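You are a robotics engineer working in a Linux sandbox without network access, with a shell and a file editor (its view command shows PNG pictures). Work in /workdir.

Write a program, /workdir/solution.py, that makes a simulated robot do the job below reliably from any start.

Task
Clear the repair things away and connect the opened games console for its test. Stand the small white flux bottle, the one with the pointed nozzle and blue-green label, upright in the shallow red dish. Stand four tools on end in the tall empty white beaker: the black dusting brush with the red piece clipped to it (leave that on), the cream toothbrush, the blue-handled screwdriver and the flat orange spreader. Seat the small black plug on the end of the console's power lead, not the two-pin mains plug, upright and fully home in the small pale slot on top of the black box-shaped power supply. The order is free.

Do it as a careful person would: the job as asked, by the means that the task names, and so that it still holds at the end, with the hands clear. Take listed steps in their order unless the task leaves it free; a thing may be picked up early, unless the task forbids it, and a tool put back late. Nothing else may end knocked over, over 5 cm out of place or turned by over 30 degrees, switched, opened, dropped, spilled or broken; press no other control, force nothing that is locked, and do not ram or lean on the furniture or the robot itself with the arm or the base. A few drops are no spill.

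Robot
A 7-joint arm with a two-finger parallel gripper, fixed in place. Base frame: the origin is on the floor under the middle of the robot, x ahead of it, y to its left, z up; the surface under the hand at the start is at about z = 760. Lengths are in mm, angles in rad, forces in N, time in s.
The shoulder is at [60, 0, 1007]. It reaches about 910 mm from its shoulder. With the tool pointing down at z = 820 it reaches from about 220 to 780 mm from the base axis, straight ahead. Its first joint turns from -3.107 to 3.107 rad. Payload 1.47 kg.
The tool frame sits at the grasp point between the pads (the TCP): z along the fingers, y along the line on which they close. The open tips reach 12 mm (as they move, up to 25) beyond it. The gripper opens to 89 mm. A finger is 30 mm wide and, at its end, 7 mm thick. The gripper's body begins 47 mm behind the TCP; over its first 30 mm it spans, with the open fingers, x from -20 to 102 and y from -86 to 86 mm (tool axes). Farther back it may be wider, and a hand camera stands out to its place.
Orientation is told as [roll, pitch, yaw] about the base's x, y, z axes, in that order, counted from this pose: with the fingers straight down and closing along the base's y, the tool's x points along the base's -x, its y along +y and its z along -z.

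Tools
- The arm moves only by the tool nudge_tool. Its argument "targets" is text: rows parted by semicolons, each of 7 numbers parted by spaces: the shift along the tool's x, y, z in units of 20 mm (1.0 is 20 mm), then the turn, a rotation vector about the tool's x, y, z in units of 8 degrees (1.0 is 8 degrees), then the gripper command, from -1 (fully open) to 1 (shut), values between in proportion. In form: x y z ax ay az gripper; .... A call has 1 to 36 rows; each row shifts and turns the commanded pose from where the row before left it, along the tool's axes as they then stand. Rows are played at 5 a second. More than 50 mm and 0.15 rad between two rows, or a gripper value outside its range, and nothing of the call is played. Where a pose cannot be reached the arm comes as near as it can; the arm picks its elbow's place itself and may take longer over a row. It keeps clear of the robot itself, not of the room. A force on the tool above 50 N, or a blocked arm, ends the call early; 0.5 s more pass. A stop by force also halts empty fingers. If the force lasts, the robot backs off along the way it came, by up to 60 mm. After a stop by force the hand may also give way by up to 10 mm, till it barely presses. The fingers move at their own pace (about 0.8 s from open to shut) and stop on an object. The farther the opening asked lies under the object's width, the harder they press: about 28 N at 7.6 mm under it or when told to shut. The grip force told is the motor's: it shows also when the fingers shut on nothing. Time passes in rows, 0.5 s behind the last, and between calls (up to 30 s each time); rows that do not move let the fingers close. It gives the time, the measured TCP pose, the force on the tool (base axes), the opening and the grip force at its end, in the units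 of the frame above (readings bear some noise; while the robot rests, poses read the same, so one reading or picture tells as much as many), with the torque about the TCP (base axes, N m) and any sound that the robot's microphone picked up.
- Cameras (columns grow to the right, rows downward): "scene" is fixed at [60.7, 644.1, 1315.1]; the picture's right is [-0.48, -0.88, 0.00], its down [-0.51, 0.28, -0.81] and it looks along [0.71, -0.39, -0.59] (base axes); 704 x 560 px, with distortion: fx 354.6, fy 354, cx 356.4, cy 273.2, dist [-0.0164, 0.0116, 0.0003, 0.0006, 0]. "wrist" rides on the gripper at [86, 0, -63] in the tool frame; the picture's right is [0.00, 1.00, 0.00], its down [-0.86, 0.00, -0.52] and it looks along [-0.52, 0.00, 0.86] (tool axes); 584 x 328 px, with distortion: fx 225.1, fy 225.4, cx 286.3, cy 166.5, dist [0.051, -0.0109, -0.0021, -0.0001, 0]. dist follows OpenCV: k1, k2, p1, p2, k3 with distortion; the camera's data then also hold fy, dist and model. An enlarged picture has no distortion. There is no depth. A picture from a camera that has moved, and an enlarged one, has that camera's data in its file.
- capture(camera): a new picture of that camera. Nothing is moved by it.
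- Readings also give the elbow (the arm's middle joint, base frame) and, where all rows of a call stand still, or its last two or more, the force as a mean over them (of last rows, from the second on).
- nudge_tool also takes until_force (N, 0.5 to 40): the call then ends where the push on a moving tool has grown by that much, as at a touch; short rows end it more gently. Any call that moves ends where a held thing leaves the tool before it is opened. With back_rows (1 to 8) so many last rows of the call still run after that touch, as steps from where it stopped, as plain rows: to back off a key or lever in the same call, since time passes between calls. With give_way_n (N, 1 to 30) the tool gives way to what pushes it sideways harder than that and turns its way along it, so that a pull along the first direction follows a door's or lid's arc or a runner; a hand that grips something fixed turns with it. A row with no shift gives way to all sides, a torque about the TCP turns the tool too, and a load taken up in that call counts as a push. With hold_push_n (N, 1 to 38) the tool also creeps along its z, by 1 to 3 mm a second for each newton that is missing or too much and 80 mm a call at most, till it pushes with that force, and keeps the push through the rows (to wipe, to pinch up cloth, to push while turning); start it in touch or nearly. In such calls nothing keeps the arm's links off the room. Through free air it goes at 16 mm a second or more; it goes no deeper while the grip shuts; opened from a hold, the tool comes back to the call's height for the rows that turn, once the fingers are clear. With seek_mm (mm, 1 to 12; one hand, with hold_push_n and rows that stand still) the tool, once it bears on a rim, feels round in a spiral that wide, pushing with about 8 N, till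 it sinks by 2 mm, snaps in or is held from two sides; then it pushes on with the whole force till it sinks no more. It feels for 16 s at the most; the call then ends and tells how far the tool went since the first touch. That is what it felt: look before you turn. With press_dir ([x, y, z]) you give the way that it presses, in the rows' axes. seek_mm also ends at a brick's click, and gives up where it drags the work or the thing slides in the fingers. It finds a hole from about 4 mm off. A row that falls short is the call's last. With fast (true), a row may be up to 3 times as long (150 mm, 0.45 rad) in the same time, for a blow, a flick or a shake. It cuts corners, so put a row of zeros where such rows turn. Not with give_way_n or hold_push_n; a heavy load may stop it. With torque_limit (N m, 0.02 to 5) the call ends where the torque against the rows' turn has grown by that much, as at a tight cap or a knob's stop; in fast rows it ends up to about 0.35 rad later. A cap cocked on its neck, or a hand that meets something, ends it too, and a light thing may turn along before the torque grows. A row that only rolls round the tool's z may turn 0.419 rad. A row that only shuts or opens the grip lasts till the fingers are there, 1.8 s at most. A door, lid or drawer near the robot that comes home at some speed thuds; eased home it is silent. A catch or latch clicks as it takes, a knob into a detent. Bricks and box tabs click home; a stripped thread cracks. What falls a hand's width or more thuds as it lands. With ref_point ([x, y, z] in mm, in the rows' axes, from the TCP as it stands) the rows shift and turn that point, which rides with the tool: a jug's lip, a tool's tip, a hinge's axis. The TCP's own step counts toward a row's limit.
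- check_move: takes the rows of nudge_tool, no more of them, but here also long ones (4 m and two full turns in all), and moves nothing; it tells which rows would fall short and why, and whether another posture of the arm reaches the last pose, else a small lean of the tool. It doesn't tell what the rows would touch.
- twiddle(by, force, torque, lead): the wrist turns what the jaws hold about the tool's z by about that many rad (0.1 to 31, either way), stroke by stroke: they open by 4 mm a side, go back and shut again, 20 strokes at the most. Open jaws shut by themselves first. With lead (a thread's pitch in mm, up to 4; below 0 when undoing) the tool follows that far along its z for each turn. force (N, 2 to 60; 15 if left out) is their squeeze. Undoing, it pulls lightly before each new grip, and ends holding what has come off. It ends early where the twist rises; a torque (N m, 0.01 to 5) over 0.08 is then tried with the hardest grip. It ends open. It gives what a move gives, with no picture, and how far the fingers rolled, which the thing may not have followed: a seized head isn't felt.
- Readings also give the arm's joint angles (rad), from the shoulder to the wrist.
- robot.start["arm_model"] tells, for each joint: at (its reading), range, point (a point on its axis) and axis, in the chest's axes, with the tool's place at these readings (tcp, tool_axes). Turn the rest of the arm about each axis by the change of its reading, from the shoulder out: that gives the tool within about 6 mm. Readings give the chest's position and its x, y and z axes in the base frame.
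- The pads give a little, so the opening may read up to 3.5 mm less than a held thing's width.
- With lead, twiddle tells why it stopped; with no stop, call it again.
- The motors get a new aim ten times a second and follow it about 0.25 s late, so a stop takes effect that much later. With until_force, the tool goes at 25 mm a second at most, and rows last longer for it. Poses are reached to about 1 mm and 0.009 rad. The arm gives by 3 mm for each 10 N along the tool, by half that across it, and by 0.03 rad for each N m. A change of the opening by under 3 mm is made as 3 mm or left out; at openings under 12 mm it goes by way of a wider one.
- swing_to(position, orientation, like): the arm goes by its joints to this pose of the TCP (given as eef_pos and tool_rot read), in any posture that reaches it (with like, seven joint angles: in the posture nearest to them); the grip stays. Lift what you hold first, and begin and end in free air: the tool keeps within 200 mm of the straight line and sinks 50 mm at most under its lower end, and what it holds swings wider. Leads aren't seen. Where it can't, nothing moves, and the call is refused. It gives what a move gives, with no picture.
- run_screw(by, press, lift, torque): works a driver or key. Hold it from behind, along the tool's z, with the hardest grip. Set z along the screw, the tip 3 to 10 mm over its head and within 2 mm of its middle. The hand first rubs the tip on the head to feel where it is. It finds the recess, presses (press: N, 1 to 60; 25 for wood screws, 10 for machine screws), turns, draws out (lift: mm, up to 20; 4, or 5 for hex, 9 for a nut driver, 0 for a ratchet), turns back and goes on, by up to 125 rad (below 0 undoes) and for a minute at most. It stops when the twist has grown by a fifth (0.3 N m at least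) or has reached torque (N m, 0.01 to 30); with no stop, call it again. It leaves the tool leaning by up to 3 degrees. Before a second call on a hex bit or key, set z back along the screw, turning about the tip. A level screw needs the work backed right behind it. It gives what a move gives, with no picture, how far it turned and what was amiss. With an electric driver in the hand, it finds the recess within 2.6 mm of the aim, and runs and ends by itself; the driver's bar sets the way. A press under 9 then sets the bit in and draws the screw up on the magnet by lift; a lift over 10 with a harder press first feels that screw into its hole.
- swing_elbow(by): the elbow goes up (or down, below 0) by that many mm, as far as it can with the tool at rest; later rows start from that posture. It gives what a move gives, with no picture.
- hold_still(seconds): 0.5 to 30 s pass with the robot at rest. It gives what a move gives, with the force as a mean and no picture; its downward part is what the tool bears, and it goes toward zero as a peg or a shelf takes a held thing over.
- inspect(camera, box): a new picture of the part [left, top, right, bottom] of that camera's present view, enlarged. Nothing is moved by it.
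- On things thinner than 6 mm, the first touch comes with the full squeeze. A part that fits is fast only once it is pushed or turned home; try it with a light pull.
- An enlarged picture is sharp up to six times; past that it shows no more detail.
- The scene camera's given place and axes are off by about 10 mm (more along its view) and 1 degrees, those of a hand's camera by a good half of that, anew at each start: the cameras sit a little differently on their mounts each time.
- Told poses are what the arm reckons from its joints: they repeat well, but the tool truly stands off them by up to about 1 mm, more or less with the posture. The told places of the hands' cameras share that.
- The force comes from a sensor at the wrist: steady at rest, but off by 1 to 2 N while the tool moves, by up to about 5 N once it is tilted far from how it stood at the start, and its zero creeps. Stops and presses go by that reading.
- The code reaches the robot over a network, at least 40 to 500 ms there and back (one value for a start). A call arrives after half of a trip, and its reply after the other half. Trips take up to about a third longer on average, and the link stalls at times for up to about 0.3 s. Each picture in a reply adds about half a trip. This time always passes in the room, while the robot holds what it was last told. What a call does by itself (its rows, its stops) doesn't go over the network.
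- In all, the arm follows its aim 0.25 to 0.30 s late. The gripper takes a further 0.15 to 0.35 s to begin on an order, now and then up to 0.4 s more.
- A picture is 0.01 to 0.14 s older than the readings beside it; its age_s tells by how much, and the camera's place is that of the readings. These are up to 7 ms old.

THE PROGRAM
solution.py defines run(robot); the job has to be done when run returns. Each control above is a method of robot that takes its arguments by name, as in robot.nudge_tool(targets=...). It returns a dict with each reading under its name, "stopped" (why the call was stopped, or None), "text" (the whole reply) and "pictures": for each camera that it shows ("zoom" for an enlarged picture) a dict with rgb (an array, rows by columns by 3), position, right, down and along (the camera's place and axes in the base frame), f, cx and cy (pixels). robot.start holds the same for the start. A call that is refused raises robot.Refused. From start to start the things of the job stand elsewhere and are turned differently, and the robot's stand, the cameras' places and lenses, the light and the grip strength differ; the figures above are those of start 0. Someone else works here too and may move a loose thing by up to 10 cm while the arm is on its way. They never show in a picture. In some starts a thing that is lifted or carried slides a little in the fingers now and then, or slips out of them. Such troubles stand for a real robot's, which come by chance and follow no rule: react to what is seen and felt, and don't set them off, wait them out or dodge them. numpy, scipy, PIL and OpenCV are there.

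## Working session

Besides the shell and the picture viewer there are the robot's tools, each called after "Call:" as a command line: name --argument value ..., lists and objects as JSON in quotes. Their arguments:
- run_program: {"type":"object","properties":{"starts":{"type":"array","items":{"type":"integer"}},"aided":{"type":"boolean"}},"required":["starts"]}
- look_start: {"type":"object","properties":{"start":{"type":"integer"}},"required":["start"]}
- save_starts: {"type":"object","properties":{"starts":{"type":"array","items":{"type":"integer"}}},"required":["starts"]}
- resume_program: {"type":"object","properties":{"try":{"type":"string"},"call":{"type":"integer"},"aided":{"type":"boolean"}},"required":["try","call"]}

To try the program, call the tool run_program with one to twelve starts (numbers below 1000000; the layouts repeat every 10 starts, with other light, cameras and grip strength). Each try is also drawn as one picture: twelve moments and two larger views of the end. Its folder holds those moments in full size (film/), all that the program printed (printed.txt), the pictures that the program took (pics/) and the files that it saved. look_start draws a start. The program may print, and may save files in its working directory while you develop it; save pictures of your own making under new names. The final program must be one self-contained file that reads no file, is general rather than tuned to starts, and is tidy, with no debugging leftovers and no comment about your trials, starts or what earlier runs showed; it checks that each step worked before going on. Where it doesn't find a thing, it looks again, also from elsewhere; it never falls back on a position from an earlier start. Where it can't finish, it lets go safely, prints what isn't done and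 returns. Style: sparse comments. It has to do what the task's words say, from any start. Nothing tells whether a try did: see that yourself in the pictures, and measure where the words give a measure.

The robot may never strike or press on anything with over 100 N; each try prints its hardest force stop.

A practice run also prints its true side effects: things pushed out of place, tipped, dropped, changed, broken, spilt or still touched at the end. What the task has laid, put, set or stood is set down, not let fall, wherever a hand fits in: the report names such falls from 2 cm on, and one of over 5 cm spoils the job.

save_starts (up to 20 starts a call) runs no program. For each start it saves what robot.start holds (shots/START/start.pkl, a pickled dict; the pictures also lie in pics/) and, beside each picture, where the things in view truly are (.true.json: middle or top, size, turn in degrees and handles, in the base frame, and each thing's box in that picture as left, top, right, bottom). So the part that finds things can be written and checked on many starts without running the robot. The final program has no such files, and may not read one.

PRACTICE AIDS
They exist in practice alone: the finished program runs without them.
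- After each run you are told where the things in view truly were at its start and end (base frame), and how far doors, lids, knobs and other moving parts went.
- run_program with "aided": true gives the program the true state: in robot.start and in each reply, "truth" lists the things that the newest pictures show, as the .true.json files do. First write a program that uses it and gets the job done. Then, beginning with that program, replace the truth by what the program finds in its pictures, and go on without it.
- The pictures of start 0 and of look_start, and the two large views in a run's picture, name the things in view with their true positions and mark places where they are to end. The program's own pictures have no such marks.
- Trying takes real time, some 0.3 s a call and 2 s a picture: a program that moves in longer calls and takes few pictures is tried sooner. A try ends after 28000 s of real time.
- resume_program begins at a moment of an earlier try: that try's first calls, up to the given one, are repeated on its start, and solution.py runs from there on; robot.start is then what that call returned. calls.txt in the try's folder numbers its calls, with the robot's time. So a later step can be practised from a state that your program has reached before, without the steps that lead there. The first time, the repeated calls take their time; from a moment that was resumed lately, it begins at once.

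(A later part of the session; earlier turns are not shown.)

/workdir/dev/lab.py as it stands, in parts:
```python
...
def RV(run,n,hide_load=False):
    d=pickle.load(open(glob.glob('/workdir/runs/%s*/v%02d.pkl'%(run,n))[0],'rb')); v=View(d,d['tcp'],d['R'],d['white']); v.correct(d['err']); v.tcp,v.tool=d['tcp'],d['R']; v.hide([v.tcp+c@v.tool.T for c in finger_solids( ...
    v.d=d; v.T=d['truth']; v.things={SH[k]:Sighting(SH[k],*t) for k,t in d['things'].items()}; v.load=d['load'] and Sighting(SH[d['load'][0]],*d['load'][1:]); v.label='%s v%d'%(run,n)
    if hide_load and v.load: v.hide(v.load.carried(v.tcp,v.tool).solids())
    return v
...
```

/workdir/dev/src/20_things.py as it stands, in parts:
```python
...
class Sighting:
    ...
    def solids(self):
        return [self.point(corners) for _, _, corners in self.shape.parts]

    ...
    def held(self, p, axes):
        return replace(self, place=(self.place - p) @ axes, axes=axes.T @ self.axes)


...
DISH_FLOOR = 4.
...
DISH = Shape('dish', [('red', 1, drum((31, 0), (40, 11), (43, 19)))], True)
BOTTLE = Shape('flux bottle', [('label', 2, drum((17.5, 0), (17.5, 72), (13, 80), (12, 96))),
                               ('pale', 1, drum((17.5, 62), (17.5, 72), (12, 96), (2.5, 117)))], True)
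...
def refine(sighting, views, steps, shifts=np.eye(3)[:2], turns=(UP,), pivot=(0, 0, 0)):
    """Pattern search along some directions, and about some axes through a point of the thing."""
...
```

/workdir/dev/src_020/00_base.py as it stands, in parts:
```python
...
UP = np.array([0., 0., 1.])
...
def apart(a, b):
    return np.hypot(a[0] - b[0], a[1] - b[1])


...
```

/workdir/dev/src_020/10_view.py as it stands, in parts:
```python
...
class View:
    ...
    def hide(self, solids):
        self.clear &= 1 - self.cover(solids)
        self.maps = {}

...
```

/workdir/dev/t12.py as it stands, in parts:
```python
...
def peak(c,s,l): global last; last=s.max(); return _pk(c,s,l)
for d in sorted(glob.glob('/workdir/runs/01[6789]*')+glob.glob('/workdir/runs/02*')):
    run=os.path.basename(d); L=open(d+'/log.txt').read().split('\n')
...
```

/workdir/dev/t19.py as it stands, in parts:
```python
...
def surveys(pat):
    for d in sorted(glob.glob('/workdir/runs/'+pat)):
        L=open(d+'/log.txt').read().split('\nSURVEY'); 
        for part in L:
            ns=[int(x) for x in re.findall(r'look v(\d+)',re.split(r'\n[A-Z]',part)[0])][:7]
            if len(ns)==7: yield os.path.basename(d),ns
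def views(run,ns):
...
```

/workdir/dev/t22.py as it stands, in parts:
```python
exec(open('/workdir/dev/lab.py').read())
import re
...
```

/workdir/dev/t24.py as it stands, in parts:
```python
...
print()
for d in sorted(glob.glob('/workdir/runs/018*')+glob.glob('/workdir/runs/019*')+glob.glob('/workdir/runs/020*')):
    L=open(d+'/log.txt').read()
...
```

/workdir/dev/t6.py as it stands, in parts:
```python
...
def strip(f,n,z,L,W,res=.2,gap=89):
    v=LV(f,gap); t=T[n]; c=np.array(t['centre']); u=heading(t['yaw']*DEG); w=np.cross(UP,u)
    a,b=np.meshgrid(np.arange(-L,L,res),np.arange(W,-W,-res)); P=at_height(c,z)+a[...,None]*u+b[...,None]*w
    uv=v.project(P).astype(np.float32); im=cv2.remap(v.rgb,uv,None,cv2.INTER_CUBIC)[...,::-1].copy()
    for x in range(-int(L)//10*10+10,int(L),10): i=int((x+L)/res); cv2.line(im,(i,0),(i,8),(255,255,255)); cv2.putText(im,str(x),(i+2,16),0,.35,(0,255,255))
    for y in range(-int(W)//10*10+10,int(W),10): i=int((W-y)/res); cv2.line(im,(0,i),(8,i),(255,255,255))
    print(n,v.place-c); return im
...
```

Call:
run_program --starts '[50,52,53,55,54,58]' --aided true

```text
start 50: the program ran to its end; ended at 211 s after 115 calls; force stops 0; side effects: none; picture: runs/022_start50/film.png
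truly, at the start (base frame, mm): flux bottle middle [560.0, 663.0, 803.0], turned -145.0 degrees; screw dish top [740.0, 110.0, 764.0], turned -90.0 degrees; dusting brush middle [868.0, 241.0, 769.0], turned -81.0 degrees; water beaker middle [460.0, 138.0, 825.0], turned -8.0 degrees; toothbrush middle [349.0, 53.0, 767.0], turned -104.0 degrees; torx screwdriver middle [401.0, 537.0, 767.0], turned -45.0 degrees; paste spreader middle [378.0, 388.0, 764.0], turned -8.0 degrees; console lead plug middle [738.0, 277.0, 771.0], turned -89.0 degrees; console power supply middle [610.0, 255.0, 784.0], turned 180.0 degrees; alcohol bottle cap middle [574.0, 472.0, 924.0], turned -89.0 degrees; 12 V key middle [570.0, 258.0, 810.0], slid to -0.0 (shut 0.0, open 2.0); isopropyl alcohol bottle middle [574.0, 472.0, 844.0], turned -89.0 degrees
truly, at the end (base frame, mm): flux bottle middle [741.0, 110.0, 807.0], turned 141.0 degrees; screw dish top [740.0, 110.0, 764.0], turned -90.0 degrees; dusting brush middle [868.0, 241.0, 769.0], turned -81.0 degrees; water beaker middle [460.0, 138.0, 825.0], turned -8.0 degrees; toothbrush middle [349.0, 53.0, 767.0], turned -104.0 degrees; torx screwdriver middle [401.0, 537.0, 767.0], turned -45.0 degrees; paste spreader middle [378.0, 388.0, 764.0], turned -8.0 degrees; console lead plug middle [738.0, 277.0, 771.0], turned -89.0 degrees; console power supply middle [610.0, 255.0, 784.0], turned 180.0 degrees; flux bottle nozzle cap middle [741.0, 110.0, 861.0], turned 141.0 degrees; soldering station power key middle [690.0, 28.0, 846.0], slid to -0.0 (shut 0.0, open 2.0); temperature dial middle [732.0, -24.0, 853.0], turned to -120.0 degrees (shut -120.0, open 120.0); soldering station middle [720.0, 0.0, 802.0], turned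 -90.0 degrees; screw dish middle [740.0, 110.0, 770.0], turned -90.0 degrees; practice board middle [655.0, 155.0, 770.0], turned -90.0 degrees; soldering iron middle [707.0, -115.0, 800.0], turned 0.0 degrees
truly, parts that move: 12 V key slides from 0 (shut) to 2 (open) mm: -0 at the start, -0 to -0 on the way, -0 at the end; resistor box lid turns from 0 (shut) to 105 (open) degrees: -0 at the start, -0 to -0 on the way, -0 at the end; cooling fan rotor turns from 0 (shut) to 360 (open) degrees: -0 at the start, -0 to -0 on the way, -0 at the end; soldering station power key slides from 0 (shut) to 2 (open) mm: -0 at the start, -0 to -0 on the way, -0 at the end; temperature dial turns from -120 (shut) to 120 (open) degrees: -120 at the start, -120 to -120 on the way, -120 at the end; brass wool slides from 0 (shut) to 12 (open) mm: -0 at the start, -0 to -0 on the way, -0 at the end; near box latch turns from 0 (shut) to 90 (open) degrees: -0 at the start, -0 to -0 on the way, -0 at the end
Trouble: the flux bottle slipped out of the fingers.
All done.

start 52: the program ran to its end; ended at 208 s after 116 calls; force stops 0; side effects: none; picture: runs/022_start52/film.png
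truly, at the start (base frame, mm): flux bottle middle [373.0, 487.0, 803.0], turned -122.0 degrees; screw dish top [740.0, 60.0, 764.0], turned -90.0 degrees; dusting brush middle [868.0, 191.0, 769.0], turned -81.0 degrees; water beaker middle [358.0, -92.0, 825.0], turned -53.0 degrees; toothbrush middle [410.0, 155.0, 767.0], turned -90.0 degrees; torx screwdriver middle [373.0, 607.0, 767.0], turned 110.0 degrees; paste spreader middle [301.0, 346.0, 764.0], turned -87.0 degrees; console lead plug middle [738.0, 227.0, 771.0], turned -89.0 degrees; console power supply middle [610.0, 205.0, 784.0], turned 180.0 degrees; soldering iron lead middle [580.0, -56.0, 769.0]; soldering station power key middle [690.0, -22.0, 846.0], slid to -0.0 (shut 0.0, open 2.0); temperature dial middle [732.0, -74.0, 853.0], turned to -120.0 degrees (shut -120.0, open 120.0); soldering iron middle [707.0, -165.0, 800.0], turned 0.0 degrees; 12 V key middle [570.0, 208.0, 810.0], slid to -0.0 (shut 0.0, open 2.0)
truly, at the end (base frame, mm): flux bottle middle [741.0, 59.0, 807.0], turned 97.0 degrees; screw dish top [740.0, 60.0, 764.0], turned -90.0 degrees; dusting brush middle [868.0, 191.0, 769.0], turned -81.0 degrees; water beaker middle [358.0, -92.0, 825.0], turned -53.0 degrees; toothbrush middle [410.0, 155.0, 767.0], turned -90.0 degrees; torx screwdriver middle [367.0, 608.0, 767.0], turned 115.0 degrees; paste spreader middle [301.0, 346.0, 764.0], turned -87.0 degrees; console lead plug middle [738.0, 227.0, 771.0], turned -89.0 degrees; console power supply middle [610.0, 205.0, 784.0], turned 180.0 degrees; flux bottle nozzle cap middle [741.0, 59.0, 861.0], turned 97.0 degrees; soldering station power key middle [690.0, -22.0, 846.0], slid to -0.0 (shut 0.0,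 open 2.0); temperature dial middle [732.0, -74.0, 853.0], turned to -120.0 degrees (shut -120.0, open 120.0); soldering station middle [720.0, -50.0, 802.0], turned -90.0 degrees; screw dish middle [740.0, 60.0, 770.0], turned -90.0 degrees; practice board middle [655.0, 105.0, 770.0], turned -90.0 degrees; soldering iron middle [707.0, -165.0, 800.0], turned 0.0 degrees
truly, parts that move: soldering station power key slides from 0 (shut) to 2 (open) mm: -0 at the start, -0 to -0 on the way, -0 at the end; temperature dial turns from -120 (shut) to 120 (open) degrees: -120 at the start, -120 to -120 on the way, -120 at the end; 12 V key slides from 0 (shut) to 2 (open) mm: -0 at the start, -0 to -0 on the way, -0 at the end; brass wool slides from 0 (shut) to 12 (open) mm: -0 at the start, -0 to -0 on the way, -0 at the end; cooling fan rotor turns from 0 (shut) to 360 (open) degrees: -0 at the start, -0 to -0 on the way, -0 at the end; resistor box lid turns from 0 (shut) to 105 (open) degrees: -0 at the start, -0 to -0 on the way, -0 at the end; near box latch turns from 0 (shut) to 90 (open) degrees: -0 at the start, -0 to -0 on the way, -0 at the end
Trouble: the flux bottle slipped out of the fingers.
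All done.

start 53: the program ran to its end; ended at 199 s after 116 calls; force stops 0; side effects: none; picture: runs/022_start53/film.png
truly, at the start (base frame, mm): flux bottle middle [442.0, 741.0, 803.0], turned -156.0 degrees; screw dish top [690.0, 110.0, 764.0], turned -90.0 degrees; dusting brush middle [818.0, 241.0, 769.0], turned -81.0 degrees; water beaker middle [364.0, -119.0, 825.0], turned -103.0 degrees; toothbrush middle [366.0, 493.0, 767.0], turned 37.0 degrees; torx screwdriver middle [406.0, 348.0, 767.0], turned -75.0 degrees; paste spreader middle [289.0, 133.0, 764.0], turned -111.0 degrees; console lead plug middle [688.0, 277.0, 771.0], turned -89.0 degrees; console power supply middle [560.0, 255.0, 784.0], turned 180.0 degrees; alcohol bottle cap middle [524.0, 472.0, 924.0], turned -89.0 degrees; 12 V key middle [520.0, 258.0, 810.0], slid to -0.0 (shut 0.0, open 2.0)
truly, at the end (base frame, mm): flux bottle middle [688.0, 112.0, 807.0], turned 0.0 degrees; screw dish top [690.0, 110.0, 764.0], turned -90.0 degrees; dusting brush middle [818.0, 241.0, 769.0], turned -81.0 degrees; water beaker middle [364.0, -119.0, 825.0], turned -103.0 degrees; toothbrush middle [366.0, 493.0, 767.0], turned 37.0 degrees; torx screwdriver middle [406.0, 348.0, 767.0], turned -75.0 degrees; paste spreader middle [289.0, 133.0, 764.0], turned -111.0 degrees; console lead plug middle [688.0, 277.0, 771.0], turned -89.0 degrees; console power supply middle [560.0, 255.0, 784.0], turned 180.0 degrees; flux bottle nozzle cap middle [688.0, 112.0, 861.0], turned 0.0 degrees; soldering station power key middle [640.0, 28.0, 846.0], slid to -0.0 (shut 0.0, open 2.0); temperature dial middle [682.0, -24.0, 853.0], turned to -120.0 degrees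 (shut -120.0, open 120.0); soldering station middle [670.0, 0.0, 802.0], turned -90.0 degrees; screw dish middle [690.0, 110.0, 770.0], turned -90.0 degrees; practice board middle [605.0, 155.0, 770.0], turned -90.0 degrees; soldering iron middle [657.0, -115.0, 800.0], turned 0.0 degrees
truly, parts that move: 12 V key slides from 0 (shut) to 2 (open) mm: -0 at the start, -0 to -0 on the way, -0 at the end; resistor box lid turns from 0 (shut) to 105 (open) degrees: -0 at the start, -0 to -0 on the way, -0 at the end; cooling fan rotor turns from 0 (shut) to 360 (open) degrees: -0 at the start, -0 to -0 on the way, -0 at the end; soldering station power key slides from 0 (shut) to 2 (open) mm: -0 at the start, -0 to -0 on the way, -0 at the end; temperature dial turns from -120 (shut) to 120 (open) degrees: -120 at the start, -120 to -120 on the way, -120 at the end; fume extractor key slides from 0 (shut) to 2 (open) mm: -0 at the start, -0 to -0 on the way, -0 at the end; brass wool slides from 0 (shut) to 12 (open) mm: -0 at the start, -0 to -0 on the way, -0 at the end; near box latch turns from 0 (shut) to 90 (open) degrees: -0 at the start, -0 to -0 on the way, -0 at the end
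Trouble: the flux bottle slipped out of the fingers.
All done.

start 55: the program ran to its end; ended at 288 s after 151 calls; force stops 0; side effects: none; picture: runs/022_start55/film.png
truly, at the start (base frame, mm): flux bottle middle [425.0, 401.0, 803.0], turned 120.0 degrees; screw dish top [690.0, 160.0, 764.0], turned -90.0 degrees; dusting brush middle [818.0, 291.0, 769.0], turned -81.0 degrees; water beaker middle [329.0, -84.0, 825.0], turned 106.0 degrees; toothbrush middle [313.0, 612.0, 767.0], turned 141.0 degrees; torx screwdriver middle [381.0, 760.0, 767.0], turned 145.0 degrees; paste spreader middle [298.0, 420.0, 764.0], turned -122.0 degrees; console lead plug middle [688.0, 327.0, 771.0], turned -89.0 degrees; console power supply middle [560.0, 305.0, 784.0], turned 180.0 degrees; soldering station power key middle [640.0, 78.0, 846.0], slid to -0.0 (shut 0.0, open 2.0); soldering iron lead middle [530.0, 44.0, 769.0]; temperature dial middle [682.0, 26.0, 853.0], turned to -120.0 degrees (shut -120.0, open 120.0); soldering iron middle [657.0, -65.0, 800.0], turned 0.0 degrees; soldering station middle [670.0, 50.0, 802.0], turned -90.0 degrees; brass wool middle [620.0, -160.0, 782.0], slid to -0.0 (shut 0.0, open 12.0); soldering iron stand middle [650.0, -65.0, 783.0], turned -90.0 degrees
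truly, at the end (base frame, mm): flux bottle middle [689.0, 158.0, 807.0], turned 31.0 degrees; screw dish top [690.0, 160.0, 764.0], turned -90.0 degrees; dusting brush middle [818.0, 291.0, 769.0], turned -81.0 degrees; water beaker middle [329.0, -84.0, 825.0], turned 106.0 degrees; toothbrush middle [313.0, 612.0, 767.0], turned 141.0 degrees; torx screwdriver middle [381.0, 760.0, 767.0], turned 145.0 degrees; paste spreader middle [298.0, 420.0, 764.0], turned -122.0 degrees; console lead plug middle [688.0, 327.0, 771.0], turned -89.0 degrees; console power supply middle [560.0, 305.0, 784.0], turned 180.0 degrees; flux bottle nozzle cap middle [689.0, 158.0, 861.0], turned 31.0 degrees; soldering station power key middle [640.0, 78.0, 846.0], slid to -0.0 (shut 0.0, open 2.0); temperature dial middle [682.0, 26.0, 853.0], turned to -120.0 degrees (shut -120.0, open 120.0); soldering station middle [670.0, 50.0, 802.0], turned -90.0 degrees; screw dish middle [690.0, 160.0, 770.0], turned -90.0 degrees; practice board middle [605.0, 205.0, 770.0], turned -90.0 degrees; soldering iron middle [657.0, -65.0, 800.0], turned 0.0 degrees
truly, parts that move: soldering station power key slides from 0 (shut) to 2 (open) mm: -0 at the start, -0 to -0 on the way, -0 at the end; temperature dial turns from -120 (shut) to 120 (open) degrees: -120 at the start, -120 to -120 on the way, -120 at the end; brass wool slides from 0 (shut) to 12 (open) mm: -0 at the start, -0 to -0 on the way, -0 at the end; fume extractor key slides from 0 (shut) to 2 (open) mm: -0 at the start, -0 to -0 on the way, -0 at the end; 12 V key slides from 0 (shut) to 2 (open) mm: -0 at the start, -0 to -0 on the way, -0 at the end; cooling fan rotor turns from 0 (shut) to 360 (open) degrees: -0 at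 the start, -0 to -0 on the way, -0 at the end; resistor box lid turns from 0 (shut) to 105 (open) degrees: -0 at the start, -0 to -0 on the way, -0 at the end; extractor rotor turns from 0 (shut) to 360 (open) degrees: -0.3 at the start, -0.3 to -0.3 on the way, -0.3 at the end
Trouble: the flux bottle slipped out of the fingers.
Trouble: the flux bottle slipped out of the fingers.
All done.

start 54: the program ran to its end; ended at 340 s after 199 calls; force stops 0; side effects: none; picture: runs/022_start54/film.png
truly, at the start (base frame, mm): flux bottle middle [505.0, 557.0, 803.0], turned 111.0 degrees; screw dish top [690.0, 110.0, 764.0], turned -90.0 degrees; dusting brush middle [818.0, 241.0, 769.0], turned -81.0 degrees; water beaker middle [371.0, 43.0, 825.0], turned 10.0 degrees; toothbrush middle [309.0, 340.0, 767.0], turned 162.0 degrees; torx screwdriver middle [420.0, 539.0, 767.0], turned -53.0 degrees; paste spreader middle [257.0, 131.0, 764.0], turned 79.0 degrees; console lead plug middle [688.0, 277.0, 771.0], turned -89.0 degrees; console power supply middle [560.0, 255.0, 784.0], turned 180.0 degrees; alcohol bottle cap middle [524.0, 472.0, 924.0], turned -89.0 degrees; 12 V key middle [520.0, 258.0, 810.0], slid to -0.0 (shut 0.0, open 2.0); isopropyl alcohol bottle middle [524.0, 472.0, 844.0], turned -89.0 degrees; flux bottle nozzle cap middle [505.0, 557.0, 857.0], turned 111.0 degrees
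truly, at the end (base frame, mm): flux bottle middle [690.0, 110.0, 807.0], turned -28.0 degrees; screw dish top [690.0, 110.0, 764.0], turned -90.0 degrees; dusting brush middle [818.0, 241.0, 769.0], turned -81.0 degrees; water beaker middle [371.0, 43.0, 825.0], turned 10.0 degrees; toothbrush middle [309.0, 340.0, 767.0], turned 162.0 degrees; torx screwdriver middle [420.0, 539.0, 767.0], turned -53.0 degrees; paste spreader middle [257.0, 131.0, 764.0], turned 79.0 degrees; console lead plug middle [688.0, 277.0, 771.0], turned -89.0 degrees; console power supply middle [560.0, 255.0, 784.0], turned 180.0 degrees; flux bottle nozzle cap middle [690.0, 110.0, 861.0], turned -28.0 degrees; soldering station power key middle [640.0, 28.0, 846.0], slid to -0.0 (shut 0.0, open 2.0); temperature dial middle [682.0, -24.0, 853.0], turned to -120.0 degrees (shut -120.0, open 120.0); soldering station middle [670.0, 0.0, 802.0], turned -90.0 degrees; screw dish middle [690.0, 110.0, 770.0], turned -90.0 degrees; practice board middle [605.0, 155.0, 770.0], turned -90.0 degrees; soldering iron middle [657.0, -115.0, 800.0], turned 0.0 degrees
truly, parts that move: 12 V key slides from 0 (shut) to 2 (open) mm: -0 at the start, -0 to -0 on the way, -0 at the end; resistor box lid turns from 0 (shut) to 105 (open) degrees: -0 at the start, -0 to -0 on the way, -0 at the end; near box latch turns from 0 (shut) to 90 (open) degrees: -0 at the start, -0 to -0 on the way, -0 at the end; cooling fan rotor turns from 0 (shut) to 360 (open) degrees: -0 at the start, -0 to -0 on the way, -0 at the end; soldering station power key slides from 0 (shut) to 2 (open) mm: -0 at the start, -0 to -0 on the way, -0 at the end; temperature dial turns from -120 (shut) to 120 (open) degrees: -120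 at the start, -120 to -120 on the way, -120 at the end; brass wool slides from 0 (shut) to 12 (open) mm: -0 at the start, -0 to -0 on the way, -0 at the end; extractor rotor turns from 0 (shut) to 360 (open) degrees: -0.3 at the start, -0.3 to -0.3 on the way, -0.3 at the end
Trouble: the flux bottle slipped out of the fingers.
Trouble: the flux bottle slipped out of the fingers.
Trouble: the flux bottle slipped out of the fingers.
All done.

start 58: the program ran to its end; ended at 181 s after 115 calls; force stops 0; side effects: none; picture: runs/022_start58/film.png
truly, at the start (base frame, mm): flux bottle middle [394.0, 472.0, 803.0], turned -59.0 degrees; screw dish top [690.0, 110.0, 764.0], turned -90.0 degrees; dusting brush middle [818.0, 241.0, 769.0], turned -81.0 degrees; water beaker middle [298.0, -4.0, 825.0], turned -169.0 degrees; toothbrush middle [286.0, 418.0, 767.0], turned 110.0 degrees; torx screwdriver middle [443.0, 699.0, 767.0], turned 49.0 degrees; paste spreader middle [331.0, 239.0, 764.0], turned -146.0 degrees; console lead plug middle [688.0, 277.0, 771.0], turned -89.0 degrees; console power supply middle [560.0, 255.0, 784.0], turned 180.0 degrees; soldering station power key middle [640.0, 28.0, 846.0], slid to -0.0 (shut 0.0, open 2.0); temperature dial middle [682.0, -24.0, 853.0], turned to -120.0 degrees (shut -120.0, open 120.0)
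truly, at the end (base frame, mm): flux bottle middle [689.0, 107.0, 807.0], turned 118.0 degrees; screw dish top [690.0, 110.0, 764.0], turned -90.0 degrees; dusting brush middle [818.0, 241.0, 769.0], turned -81.0 degrees; water beaker middle [298.0, -4.0, 825.0], turned -169.0 degrees; toothbrush middle [286.0, 418.0, 767.0], turned 110.0 degrees; torx screwdriver middle [443.0, 699.0, 767.0], turned 49.0 degrees; paste spreader middle [331.0, 239.0, 764.0], turned -146.0 degrees; console lead plug middle [688.0, 277.0, 771.0], turned -89.0 degrees; console power supply middle [560.0, 255.0, 784.0], turned 180.0 degrees; flux bottle nozzle cap middle [689.0, 107.0, 861.0], turned 118.0 degrees; soldering station power key middle [640.0, 28.0, 846.0], slid to -0.0 (shut 0.0, open 2.0); temperature dial middle [682.0, -24.0, 853.0], turned to -120.0 degrees (shut -120.0, open 120.0); soldering station middle [670.0, 0.0, 802.0], turned -90.0 degrees; screw dish middle [690.0, 110.0, 770.0], turned -90.0 degrees; practice board middle [605.0, 155.0, 770.0], turned -90.0 degrees; soldering iron middle [657.0, -115.0, 800.0], turned 0.0 degrees
truly, parts that move: soldering station power key slides from 0 (shut) to 2 (open) mm: -0 at the start, -0 to -0 on the way, -0 at the end; temperature dial turns from -120 (shut) to 120 (open) degrees: -120 at the start, -120 to -120 on the way, -120 at the end; 12 V key slides from 0 (shut) to 2 (open) mm: -0 at the start, -0 to -0 on the way, -0 at the end; resistor box lid turns from 0 (shut) to 105 (open) degrees: -0 at the start, -0 to -0 on the way, -0 at the end; near box latch turns from 0 (shut) to 90 (open) degrees: -0 at the start, -0 to -0 on the way, -0 at the end; cooling fan rotor turns from 0 (shut) to 360 (open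) degrees: -0 at the start, -0 to -0 on the way, -0 at the end; brass wool slides from 0 (shut) to 12 (open) mm: -0 at the start, -0 to -0 on the way, -0 at the end
Trouble: the flux bottle slipped out of the fingers.
All done.
```

```bash
cd /workdir; python3 - <<'EOF'
import re,glob,os,numpy as np
for d in sorted(glob.glob('runs/01[5-9]*')+glob.glob('runs/02*')):
    if not os.path.exists(d+'/log.txt'): continue
    last={}; touched=set(); head=''
    for l in open(d+'/log.txt'):
        if re.match(r'[A-Z]',l): head=l.strip()
        m=re.match(r'PICK +(.*?) \(',l)
        if m: cur=m[1]
        if 'close_on' in l: last.pop(cur,None)
        m=re.match(r'  find\((.*?) \[.*TRUE \[(.*?)\]',l)
        if m:
            n=m[1].replace('-fallen',''); p=np.array(eval(m[2]))
            if n in last and np.linalg.norm(p-last[n])>12 and p[2]<830 and abs(p[2]-last[n][2])<4: print(os.path.basename(d),n,last[n],p,round(np.linalg.norm(p-last[n])),head)
            last[n]=p
EOF
```

```text
015_start23 brush [818. 241. 769.] [780. 232. 769.] 39 SURVEY  (#174)
015_start23 brush [780. 232. 769.] [743. 217. 769.] 40 SURVEY  (#208)
016_start23 spreader [289. 133. 764.] [293. 209. 764.] 76 SURVEY  (#33)
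017_start35 spreader [298. 420. 764.] [284. 432. 765.] 18 PICK  spreader (#22)
017_start35 screwdriver [381. 760. 767.] [410. 789. 768.] 41 PICK  screwdriver (#52)
017_start35 toothbrush [313. 612. 767.] [323. 623. 768.] 15 PICK  toothbrush (#165)
018_start41 screwdriver [447. 290. 767.] [467. 287. 767.] 20 PICK  screwdriver (#165)
018_start41 toothbrush [318.  20. 767.] [324.  31. 768.] 13 PICK  toothbrush (#441)
018_start44 screwdriver [420. 539. 767.] [433. 552. 767.] 18 PICK  screwdriver (#52)
018_start45 spreader [298. 420. 764.] [285. 431. 765.] 17 PICK  spreader (#22)
018_start45 screwdriver [381. 760. 767.] [398. 784. 768.] 29 PICK  screwdriver (#52)
018_start45 toothbrush [313. 612. 767.] [323. 623. 768.] 15 PICK  toothbrush (#244)
018_start49 spreader [304. 354. 764.] [284. 356. 765.] 20 PICK  spreader (#58)
018_start49 toothbrush [268. 211. 767.] [280. 205. 768.] 13 PICK  toothbrush (#350)
019_start41 toothbrush [318.  20. 767.] [326.  33. 768.] 15 PICK  toothbrush (#216)
019_start45 spreader [298. 420. 764.] [285. 432. 765.] 18 PICK  spreader (#22)
019_start45 screwdriver [381. 760. 767.] [397. 783. 768.] 28 PICK  screwdriver (#53)
019_start45 screwdriver [399. 783. 767.] [410. 791. 768.] 14 PICK  screwdriver (#53)
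019_start45 toothbrush [313. 612. 767.] [324. 624. 768.] 16 PICK  toothbrush (#277)
019_start45 toothbrush [328. 620. 767.] [340. 628. 768.] 14 PICK  toothbrush (#317)
019_start45 toothbrush [361. 593. 767.] [375. 600. 768.] 16 PICK  toothbrush (#355)
020_start51 screwdriver [447. 290. 767.] [464. 287. 767.] 17 PICK  screwdriver (#53)
020_start51 toothbrush [318.  20. 767.] [326.  31. 768.] 14 PICK  toothbrush (#191)
020_start52 spreader [301. 346. 764.] [319. 351. 765.] 19 PICK  spreader (#22)
020_start54 screwdriver [420. 539. 767.] [433. 553. 767.] 19 PICK  screwdriver (#60)
020_start55 spreader [298. 420. 764.] [286. 432. 766.] 17 PICK  spreader (#22)
020_start55 screwdriver [381. 760. 767.] [403. 786. 768.] 34 PICK  screwdriver (#53)
020_start55 toothbrush [313. 612. 767.] [322. 622. 768.] 13 PICK  toothbrush (#170)
020_start56 spreader [411. 202. 764.] [423. 200. 765.] 12 PICK  spreader (#22)
020_start56 screwdriver [335. 715. 767.] [344. 723. 767.] 12 PICK  screwdriver (#51)
020_start59 toothbrush [268. 211. 767.] [280. 206. 768.] 13 PICK  toothbrush (#227)
```

```bash
cd /workdir; python3 - <<'EOF'
import re,glob,os,pickle,numpy as np
for d in sorted(glob.glob('runs/01[5-9]*')+glob.glob('runs/02*')):
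    if not os.path.exists(d+'/start.pkl'): continue
    T={t['name']:t for t in pickle.load(open(d+'/start.pkl','rb')).get('truth',[]) if 'centre' in t}
    last={k:np.array(t['centre']) for k,t in T.items()}; held=set()
    for f in sorted(glob.glob(d+'/v*.pkl'),key=lambda f:int(re.search(r'v(\d+)\.pkl',f)[1])):
        v=pickle.load(open(f,'rb'))
        names={'flux bottle':'flux bottle','spreader':'paste spreader','screwdriver':'torx screwdriver','toothbrush':'toothbrush','brush':'dusting brush','plug':'console lead plug'}
        for k,t in v['truth'].items():
            p=np.array(t['centre'])
            if k in last and k not in held and np.linalg.norm(p-last[k])>8:
                near=np.linalg.norm(v['tcp']-p)
                if v['gap']>25 and (v['load'] is None or names[v['load'][0]]!=k) and abs(p[2]-last[k][2])<3 and k!='flux bottle nozzle cap': print(os.path.basename(d),os.path.basename(f),k,last[k],p,round(np.linalg.norm(p-last[k])),'tcp dist',round(near))
                held.add(k)
            last[k]=p
EOF
```

```text
015_start23 v22.pkl paste spreader [289. 133. 764.] [278. 136. 764.] 11 tcp dist 331
015_start23 v35.pkl dusting brush [819. 241. 770.] [780. 232. 769.] 40 tcp dist 636
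015_start23 v35.pkl keycap puller [792. 256. 780.] [752. 244. 780.] 42 tcp dist 605
015_start23 v35.pkl case screw [794. 135. 763.] [783. 133. 763.] 11 tcp dist 666
016_start23 v09.pkl paste spreader [289. 133. 764.] [293. 209. 764.] 76 tcp dist 345
016_start23 v29.pkl case screw [783. 133. 763.] [794. 135. 763.] 11 tcp dist 104
017_start32 v13.pkl resistor bundle [657. 593. 765.] [688. 576. 765.] 35 tcp dist 326
017_start32 v15.pkl torx screwdriver [374. 607. 768.] [443. 425. 767.] 195 tcp dist 163
017_start32 v28.pkl case screw [833.  83. 763.] [844.  85. 763.] 11 tcp dist 105
017_start35 v29.pkl case screw [794. 186. 763.] [774. 184. 763.] 20 tcp dist 262
018_start40 v54.pkl case screw [844. 135. 763.] [833. 133. 763.] 11 tcp dist 519
018_start41 v33.pkl resistor bundle [606. 443. 765.] [637. 426. 765.] 35 tcp dist 304
018_start41 v53.pkl case screw [794. -64. 763.] [778. -57. 763.] 17 tcp dist 220
018_start42 v13.pkl resistor bundle [657. 593. 765.] [688. 576. 765.] 35 tcp dist 327
018_start42 v24.pkl torx screwdriver [367. 602. 768.] [438. 427. 767.] 189 tcp dist 162
018_start42 v40.pkl case screw [844.  85. 763.] [824.  84. 763.] 20 tcp dist 262
018_start43 v19.pkl case screw [783. 133. 763.] [794. 135. 763.] 11 tcp dist 106
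018_start43 v30.pkl opened games console [724. 446. 794.] [717. 442. 794.] 8 tcp dist 613
018_start44 v29.pkl case screw [794. 135. 763.] [774. 134. 763.] 20 tcp dist 261
018_start45 v43.pkl case screw [794. 186. 763.] [774. 184. 763.] 20 tcp dist 262
018_start46 v24.pkl case screw [794. 185. 763.] [774. 184. 763.] 20 tcp dist 226
018_start47 v15.pkl torx screwdriver [369. 595. 768.] [357. 599. 767.] 13 tcp dist 411
018_start47 v37.pkl case screw [794.  86. 763.] [778.  93. 763.] 17 tcp dist 218
018_start48 v20.pkl case screw [794. 135. 763.] [783. 133. 763.] 11 tcp dist 548
018_start49 v10.pkl paste spreader [308. 372. 765.] [304. 354. 764.] 18 tcp dist 312
018_start49 v23.pkl torx screwdriver [419. 496. 767.] [429. 503. 767.] 12 tcp dist 150
019_start40 v29.pkl case screw [844. 135. 763.] [824. 134. 763.] 20 tcp dist 261
019_start41 v14.pkl torx screwdriver [447. 290. 767.] [369. 280. 767.] 79 tcp dist 193
019_start41 v22.pkl dusting brush [819.  41. 770.] [773.  34. 769.] 47 tcp dist 581
019_start41 v22.pkl keycap puller [792.  56. 780.] [744.  46. 780.] 49 tcp dist 562
019_start41 v22.pkl case screw [794. -64. 763.] [783. -67. 763.] 11 tcp dist 546
019_start43 v09.pkl paste spreader [289. 133. 764.] [273. 184. 764.] 53 tcp dist 143
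019_start45 v22.pkl case screw [783. 183. 763.] [794. 186. 763.] 11 tcp dist 106
019_start45 v23.pkl dusting brush [819. 291. 770.] [769. 281. 769.] 51 tcp dist 603
019_start45 v23.pkl keycap puller [791. 306. 780.] [742. 298. 780.] 50 tcp dist 588
019_start45 v61.pkl resistor bundle [606. 693. 765.] [637. 676. 765.] 35 tcp dist 313
019_start48 v15.pkl torx screwdriver [444. 698. 767.] [435. 687. 767.] 14 tcp dist 709
019_start48 v30.pkl case screw [794. 135. 763.] [783. 133. 763.] 11 tcp dist 547
019_start49 v10.pkl paste spreader [309. 372. 765.] [417. 323. 764.] 119 tcp dist 491
019_start49 v23.pkl resistor bundle [607. 593. 765.] [638. 576. 765.] 35 tcp dist 275
019_start49 v41.pkl case screw [794.  85. 763.] [774.  84. 763.] 20 tcp dist 262
020_start50 v24.pkl case screw [844. 135. 763.] [828. 143. 763.] 18 tcp dist 222
020_start51 v19.pkl case screw [783. -67. 763.] [794. -65. 763.] 11 tcp dist 105
020_start52 v13.pkl resistor bundle [657. 593. 765.] [688. 576. 765.] 35 tcp dist 342
020_start52 v15.pkl torx screwdriver [373. 607. 767.] [472. 460. 767.] 177 tcp dist 164
020_start52 v36.pkl case screw [844.  85. 763.] [828.  93. 763.] 18 tcp dist 222
020_start52 v43.pkl toothbrush [410. 155. 767.] [465.  72. 767.] 100 tcp dist 253
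020_start53 v29.pkl case screw [794. 135. 763.] [774. 134. 763.] 20 tcp dist 267
020_start54 v34.pkl case screw [794. 135. 763.] [778. 143. 763.] 18 tcp dist 216
020_start55 v24.pkl case screw [794. 185. 763.] [778. 193. 763.] 18 tcp dist 221
020_start56 v31.pkl toothbrush [285. 356. 767.] [329. 313. 767.] 62 tcp dist 145
020_start57 v10.pkl paste spreader [400. 184. 765.] [401. 167. 764.] 17 tcp dist 472
020_start57 v25.pkl torx screwdriver [370. 595. 768.] [390. 574. 767.] 29 tcp dist 163
020_start57 v32.pkl case screw [794.  85. 763.] [783.  83. 763.] 11 tcp dist 464
020_start58 v31.pkl case screw [794. 135. 763.] [783. 133. 763.] 11 tcp dist 202
020_start58 v35.pkl toothbrush [285. 418. 768.] [290. 409. 767.] 10 tcp dist 525
020_start59 v13.pkl resistor bundle [607. 593. 765.] [638. 576. 765.] 35 tcp dist 274
020_start59 v26.pkl case screw [794.  85. 763.] [778.  93. 763.] 18 tcp dist 218
021_start50 v09.pkl flux bottle [560. 663. 803.] [558. 648. 803.] 15 tcp dist 601
021_start52 v09.pkl flux bottle [373. 487. 803.] [374. 456. 803.] 31 tcp dist 565
021_start53 v41.pkl case screw [775. 117. 762.] [791. 128. 763.] 19 tcp dist 280
021_start57 v19.pkl resistor bundle [607. 593. 765.] [638. 576. 765.] 35 tcp dist 311
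021_start57 v21.pkl case screw [783.  83. 763.] [775.  67. 762.] 18 tcp dist 273
022_start53 v20.pkl case screw [775. 117. 762.] [783. 120. 762.] 9 tcp dist 259
022_start54 v09.pkl flux bottle [505. 557. 803.] [480. 558. 803.] 25 tcp dist 490
```

```bash
cd /workdir; cat > dev/t25.py <<'EOF'
exec(open('/workdir/dev/lab.py').read())
import re
for d in sorted(glob.glob('/workdir/runs/019*')+glob.glob('/workdir/runs/02*')):
    L=open(d+'/log.txt').read()
    for m in re.finditer(r'look v(\d+)\n  check_dish\(\) -> (\[.*?\])',L):
        v=RV(os.path.basename(d),int(m[1])); dish=v.things[DISH]
        b=refine(Sighting(BOTTLE,dish.place+DISH_FLOOR*UP,np.eye(3)),[v],(3,1.5,.8)); v.hide(b.solids()); e=refine(dish,[v],(3,1.5,.8))
        off=refine(replace(dish,place=dish.place+[-45,45,0]),[v],(3,1.5,.8))
        print(os.path.basename(d)[1:],m[1],m[2][:3],'b %.2f d %.2f apart %.0f off %.2f %.0f'%(b.score,e.score,apart(b.place,e.place),off.score,apart(off.place,dish.place)),end=' | ')
    print()
EOF
python3 dev/t25.py | cut -c1-330
```

```text
19_start40 29 [fl b 0.91 d 0.96 apart 2 off 0.03 53 | 19_start40 52 [fl b 0.88 d 0.95 apart 2 off 0.02 57 | 19_start40 105 [fl b 0.87 d 0.96 apart 2 off 0.03 48 | 
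19_start41 41 [fl b 0.89 d 0.98 apart 1 off 0.02 57 | 19_start41 48 [fl b 0.91 d 0.99 apart 1 off 0.03 53 | 
19_start43 33 [fl b 0.89 d 0.96 apart 2 off 0.03 52 | 19_start43 40 [fl b 0.90 d 0.97 apart 2 off 0.02 56 | 
19_start45 50 [fl b 0.88 d 0.96 apart 1 off 0.04 46 | 19_start45 77 [fl b 0.88 d 0.97 apart 1 off 0.02 53 | 19_start45 106 [fl b 0.84 d 0.97 apart 1 off 0.02 55 | 
19_start48 39 [fl b 0.86 d 0.98 apart 2 off 0.04 49 | 19_start48 46 [fl b 0.86 d 0.97 apart 2 off 0.03 53 | 
19_start49 41 [fl b 0.91 d 0.98 apart 2 off 0.04 49 | 19_start49 48 [fl b 0.92 d 0.98 apart 2 off 0.04 49 | 19_start49 75 [fl b 0.89 d 0.98 apart 2 off 0.03 51 | 
20_start50 29 [fl b 0.85 d 0.94 apart 2 off 0.03 53 | 20_start50 43 [fl b 0.87 d 0.93 apart 2 off 0.02 56 | 
20_start51 33 [fl b 0.84 d 0.93 apart 1 off 0.04 50 | 20_start51 40 [fl b 0.85 d 0.92 apart 1 off 0.04 50 | 
20_start52 41 [fl b 0.91 d 0.96 apart 1 off 0.04 48 | 20_start52 60 [fl b 0.90 d 0.96 apart 2 off 0.02 56 | 
20_start53 29 [fl b 0.91 d 0.96 apart 1 off 0.02 57 | 20_start53 36 [fl b 0.86 d 0.96 apart 2 off 0.04 48 | 
20_start54 58 [fl b 0.91 d 0.96 apart 2 off 0.04 48 | 20_start54 65 [fl b 0.93 d 0.97 apart 2 off 0.04 47 | 
20_start55 29 [fl b 0.89 d 0.96 apart 2 off 0.04 53 | 20_start55 36 [fl b 0.88 d 0.95 apart 2 off 0.04 53 | 
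20_start56 29 [fl b 0.83 d 0.96 apart 2 off 0.03 52 | 20_start56 38 [fl b 0.82 d 0.95 apart 2 off 0.04 47 | 
20_start57 41 [fl b 0.90 d 0.94 apart 1 off 0.03 53 | 20_start57 55 [fl b 0.82 d 0.94 apart 2 off 0.03 48 | 
20_start58 32 [fl b 0.91 d 0.92 apart 1 off 0.03 54 | 20_start58 56 [fl b 0.92 d 0.94 apart 1 off 0.04 48 | 
20_start59 41 [fl b 0.87 d 0.93 apart 1 off 0.04 49 | 20_start59 48 [fl b 0.89 d 0.92 apart 1 off 0.04 49 | 
21_start50 9 [] b 0.08 d 0.90 apart 6 off 0.03 58 | 21_start50 18 [] b 0.08 d 0.89 apart 7 off 0.04 58 | 21_start50 26 [] b 0.09 d 0.89 apart 4 off 0.02 56 | 21_start50 34 [] b 0.09 d 0.90 apart 4 off 0.02 58 | 21_start50 42 [] b 0.09 d 0.89 apart 4 off 0.02 58 | 21_start50 50 [] b 0.09 d 0.89 apart 5 off 0.04 48 | 21_start50 58
21_start52 9 [] b 0.02 d 0.94 apart 5 off 0.02 58 | 21_start52 18 [] b 0.08 d 0.94 apart 5 off 0.03 54 | 21_start52 26 [] b 0.07 d 0.93 apart 5 off 0.02 57 | 21_start52 34 [] b 0.00 d 0.93 apart 5 off 0.03 57 | 21_start52 42 [] b 0.03 d 0.93 apart 5 off 0.02 57 | 21_start52 50 [] b 0.01 d 0.94 apart 5 off 0.03 52 | 21_start52 58
21_start53 9 [] b 0.08 d 0.94 apart 5 off 0.03 57 | 21_start53 17 [] b 0.05 d 0.91 apart 6 off 0.02 57 | 21_start53 25 [] b 0.03 d 0.94 apart 5 off 0.03 57 | 21_start53 33 [] b 0.04 d 0.92 apart 4 off 0.03 53 | 21_start53 41 [] b 0.01 d 0.93 apart 6 off 0.03 57 | 21_start53 49 [] b 0.06 d 0.92 apart 4 off 0.02 57 | 21_start53 57
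21_start55 9 [] b 0.08 d 0.92 apart 4 off 0.02 56 | 21_start55 17 [] b 0.08 d 0.92 apart 6 off 0.02 57 | 21_start55 25 [] b 0.08 d 0.93 apart 4 off 0.02 57 | 21_start55 33 [] b 0.07 d 0.91 apart 6 off 0.02 57 | 21_start55 41 [] b 0.07 d 0.93 apart 4 off 0.02 57 | 21_start55 49 [] b 0.07 d 0.92 apart 5 off 0.02 57 | 21_start55 57
21_start57 9 [] b 0.00 d 0.90 apart 1 off 0.02 61 | 21_start57 21 [fl b 0.87 d 0.93 apart 2 off 0.02 57 | 21_start57 22 [fl b 0.88 d 0.94 apart 2 off 0.02 57 | 
22_start50 9 [] b 0.09 d 0.87 apart 4 off 0.03 59 | 22_start50 20 [fl b 0.86 d 0.95 apart 1 off 0.03 52 | 22_start50 21 [fl b 0.86 d 0.94 apart 1 off 0.02 56 | 
22_start52 9 [] b 0.04 d 0.93 apart 8 off 0.03 57 | 22_start52 20 [fl b 0.92 d 0.95 apart 2 off 0.02 55 | 22_start52 21 [fl b 0.85 d 0.96 apart 1 off 0.02 56 | 
22_start53 9 [] b 0.08 d 0.92 apart 5 off 0.02 57 | 22_start53 20 [fl b 0.88 d 0.97 apart 2 off 0.02 55 | 22_start53 21 [fl b 0.88 d 0.97 apart 3 off 0.03 50 | 
22_start54 9 [] b 0.11 d 0.94 apart 5 off 0.04 54 | 22_start54 18 [] b 0.12 d 0.93 apart 5 off 0.03 54 | 22_start54 27 [] b 0.13 d 0.95 apart 5 off 0.03 53 | 22_start54 38 [fl b 0.92 d 0.96 apart 1 off 0.02 60 | 22_start54 39 [fl b 0.89 d 0.96 apart 1 off 0.01 60 | 
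22_start55 9 [] b 0.08 d 0.94 apart 4 off 0.03 53 | 22_start55 19 [] b 0.09 d 0.92 apart 5 off 0.02 57 | 22_start55 29 [fl b 0.86 d 0.96 apart 2 off 0.02 59 | 22_start55 30 [fl b 0.88 d 0.96 apart 2 off 0.01 59 | 
22_start58 9 [] b 0.00 d 0.90 apart 10 off 0.04 52 | 22_start58 20 [fl b 0.88 d 0.91 apart 2 off 0.01 59 | 22_start58 21 [fl b 0.86 d 0.94 apart 2 off 0.01 59 | 
```

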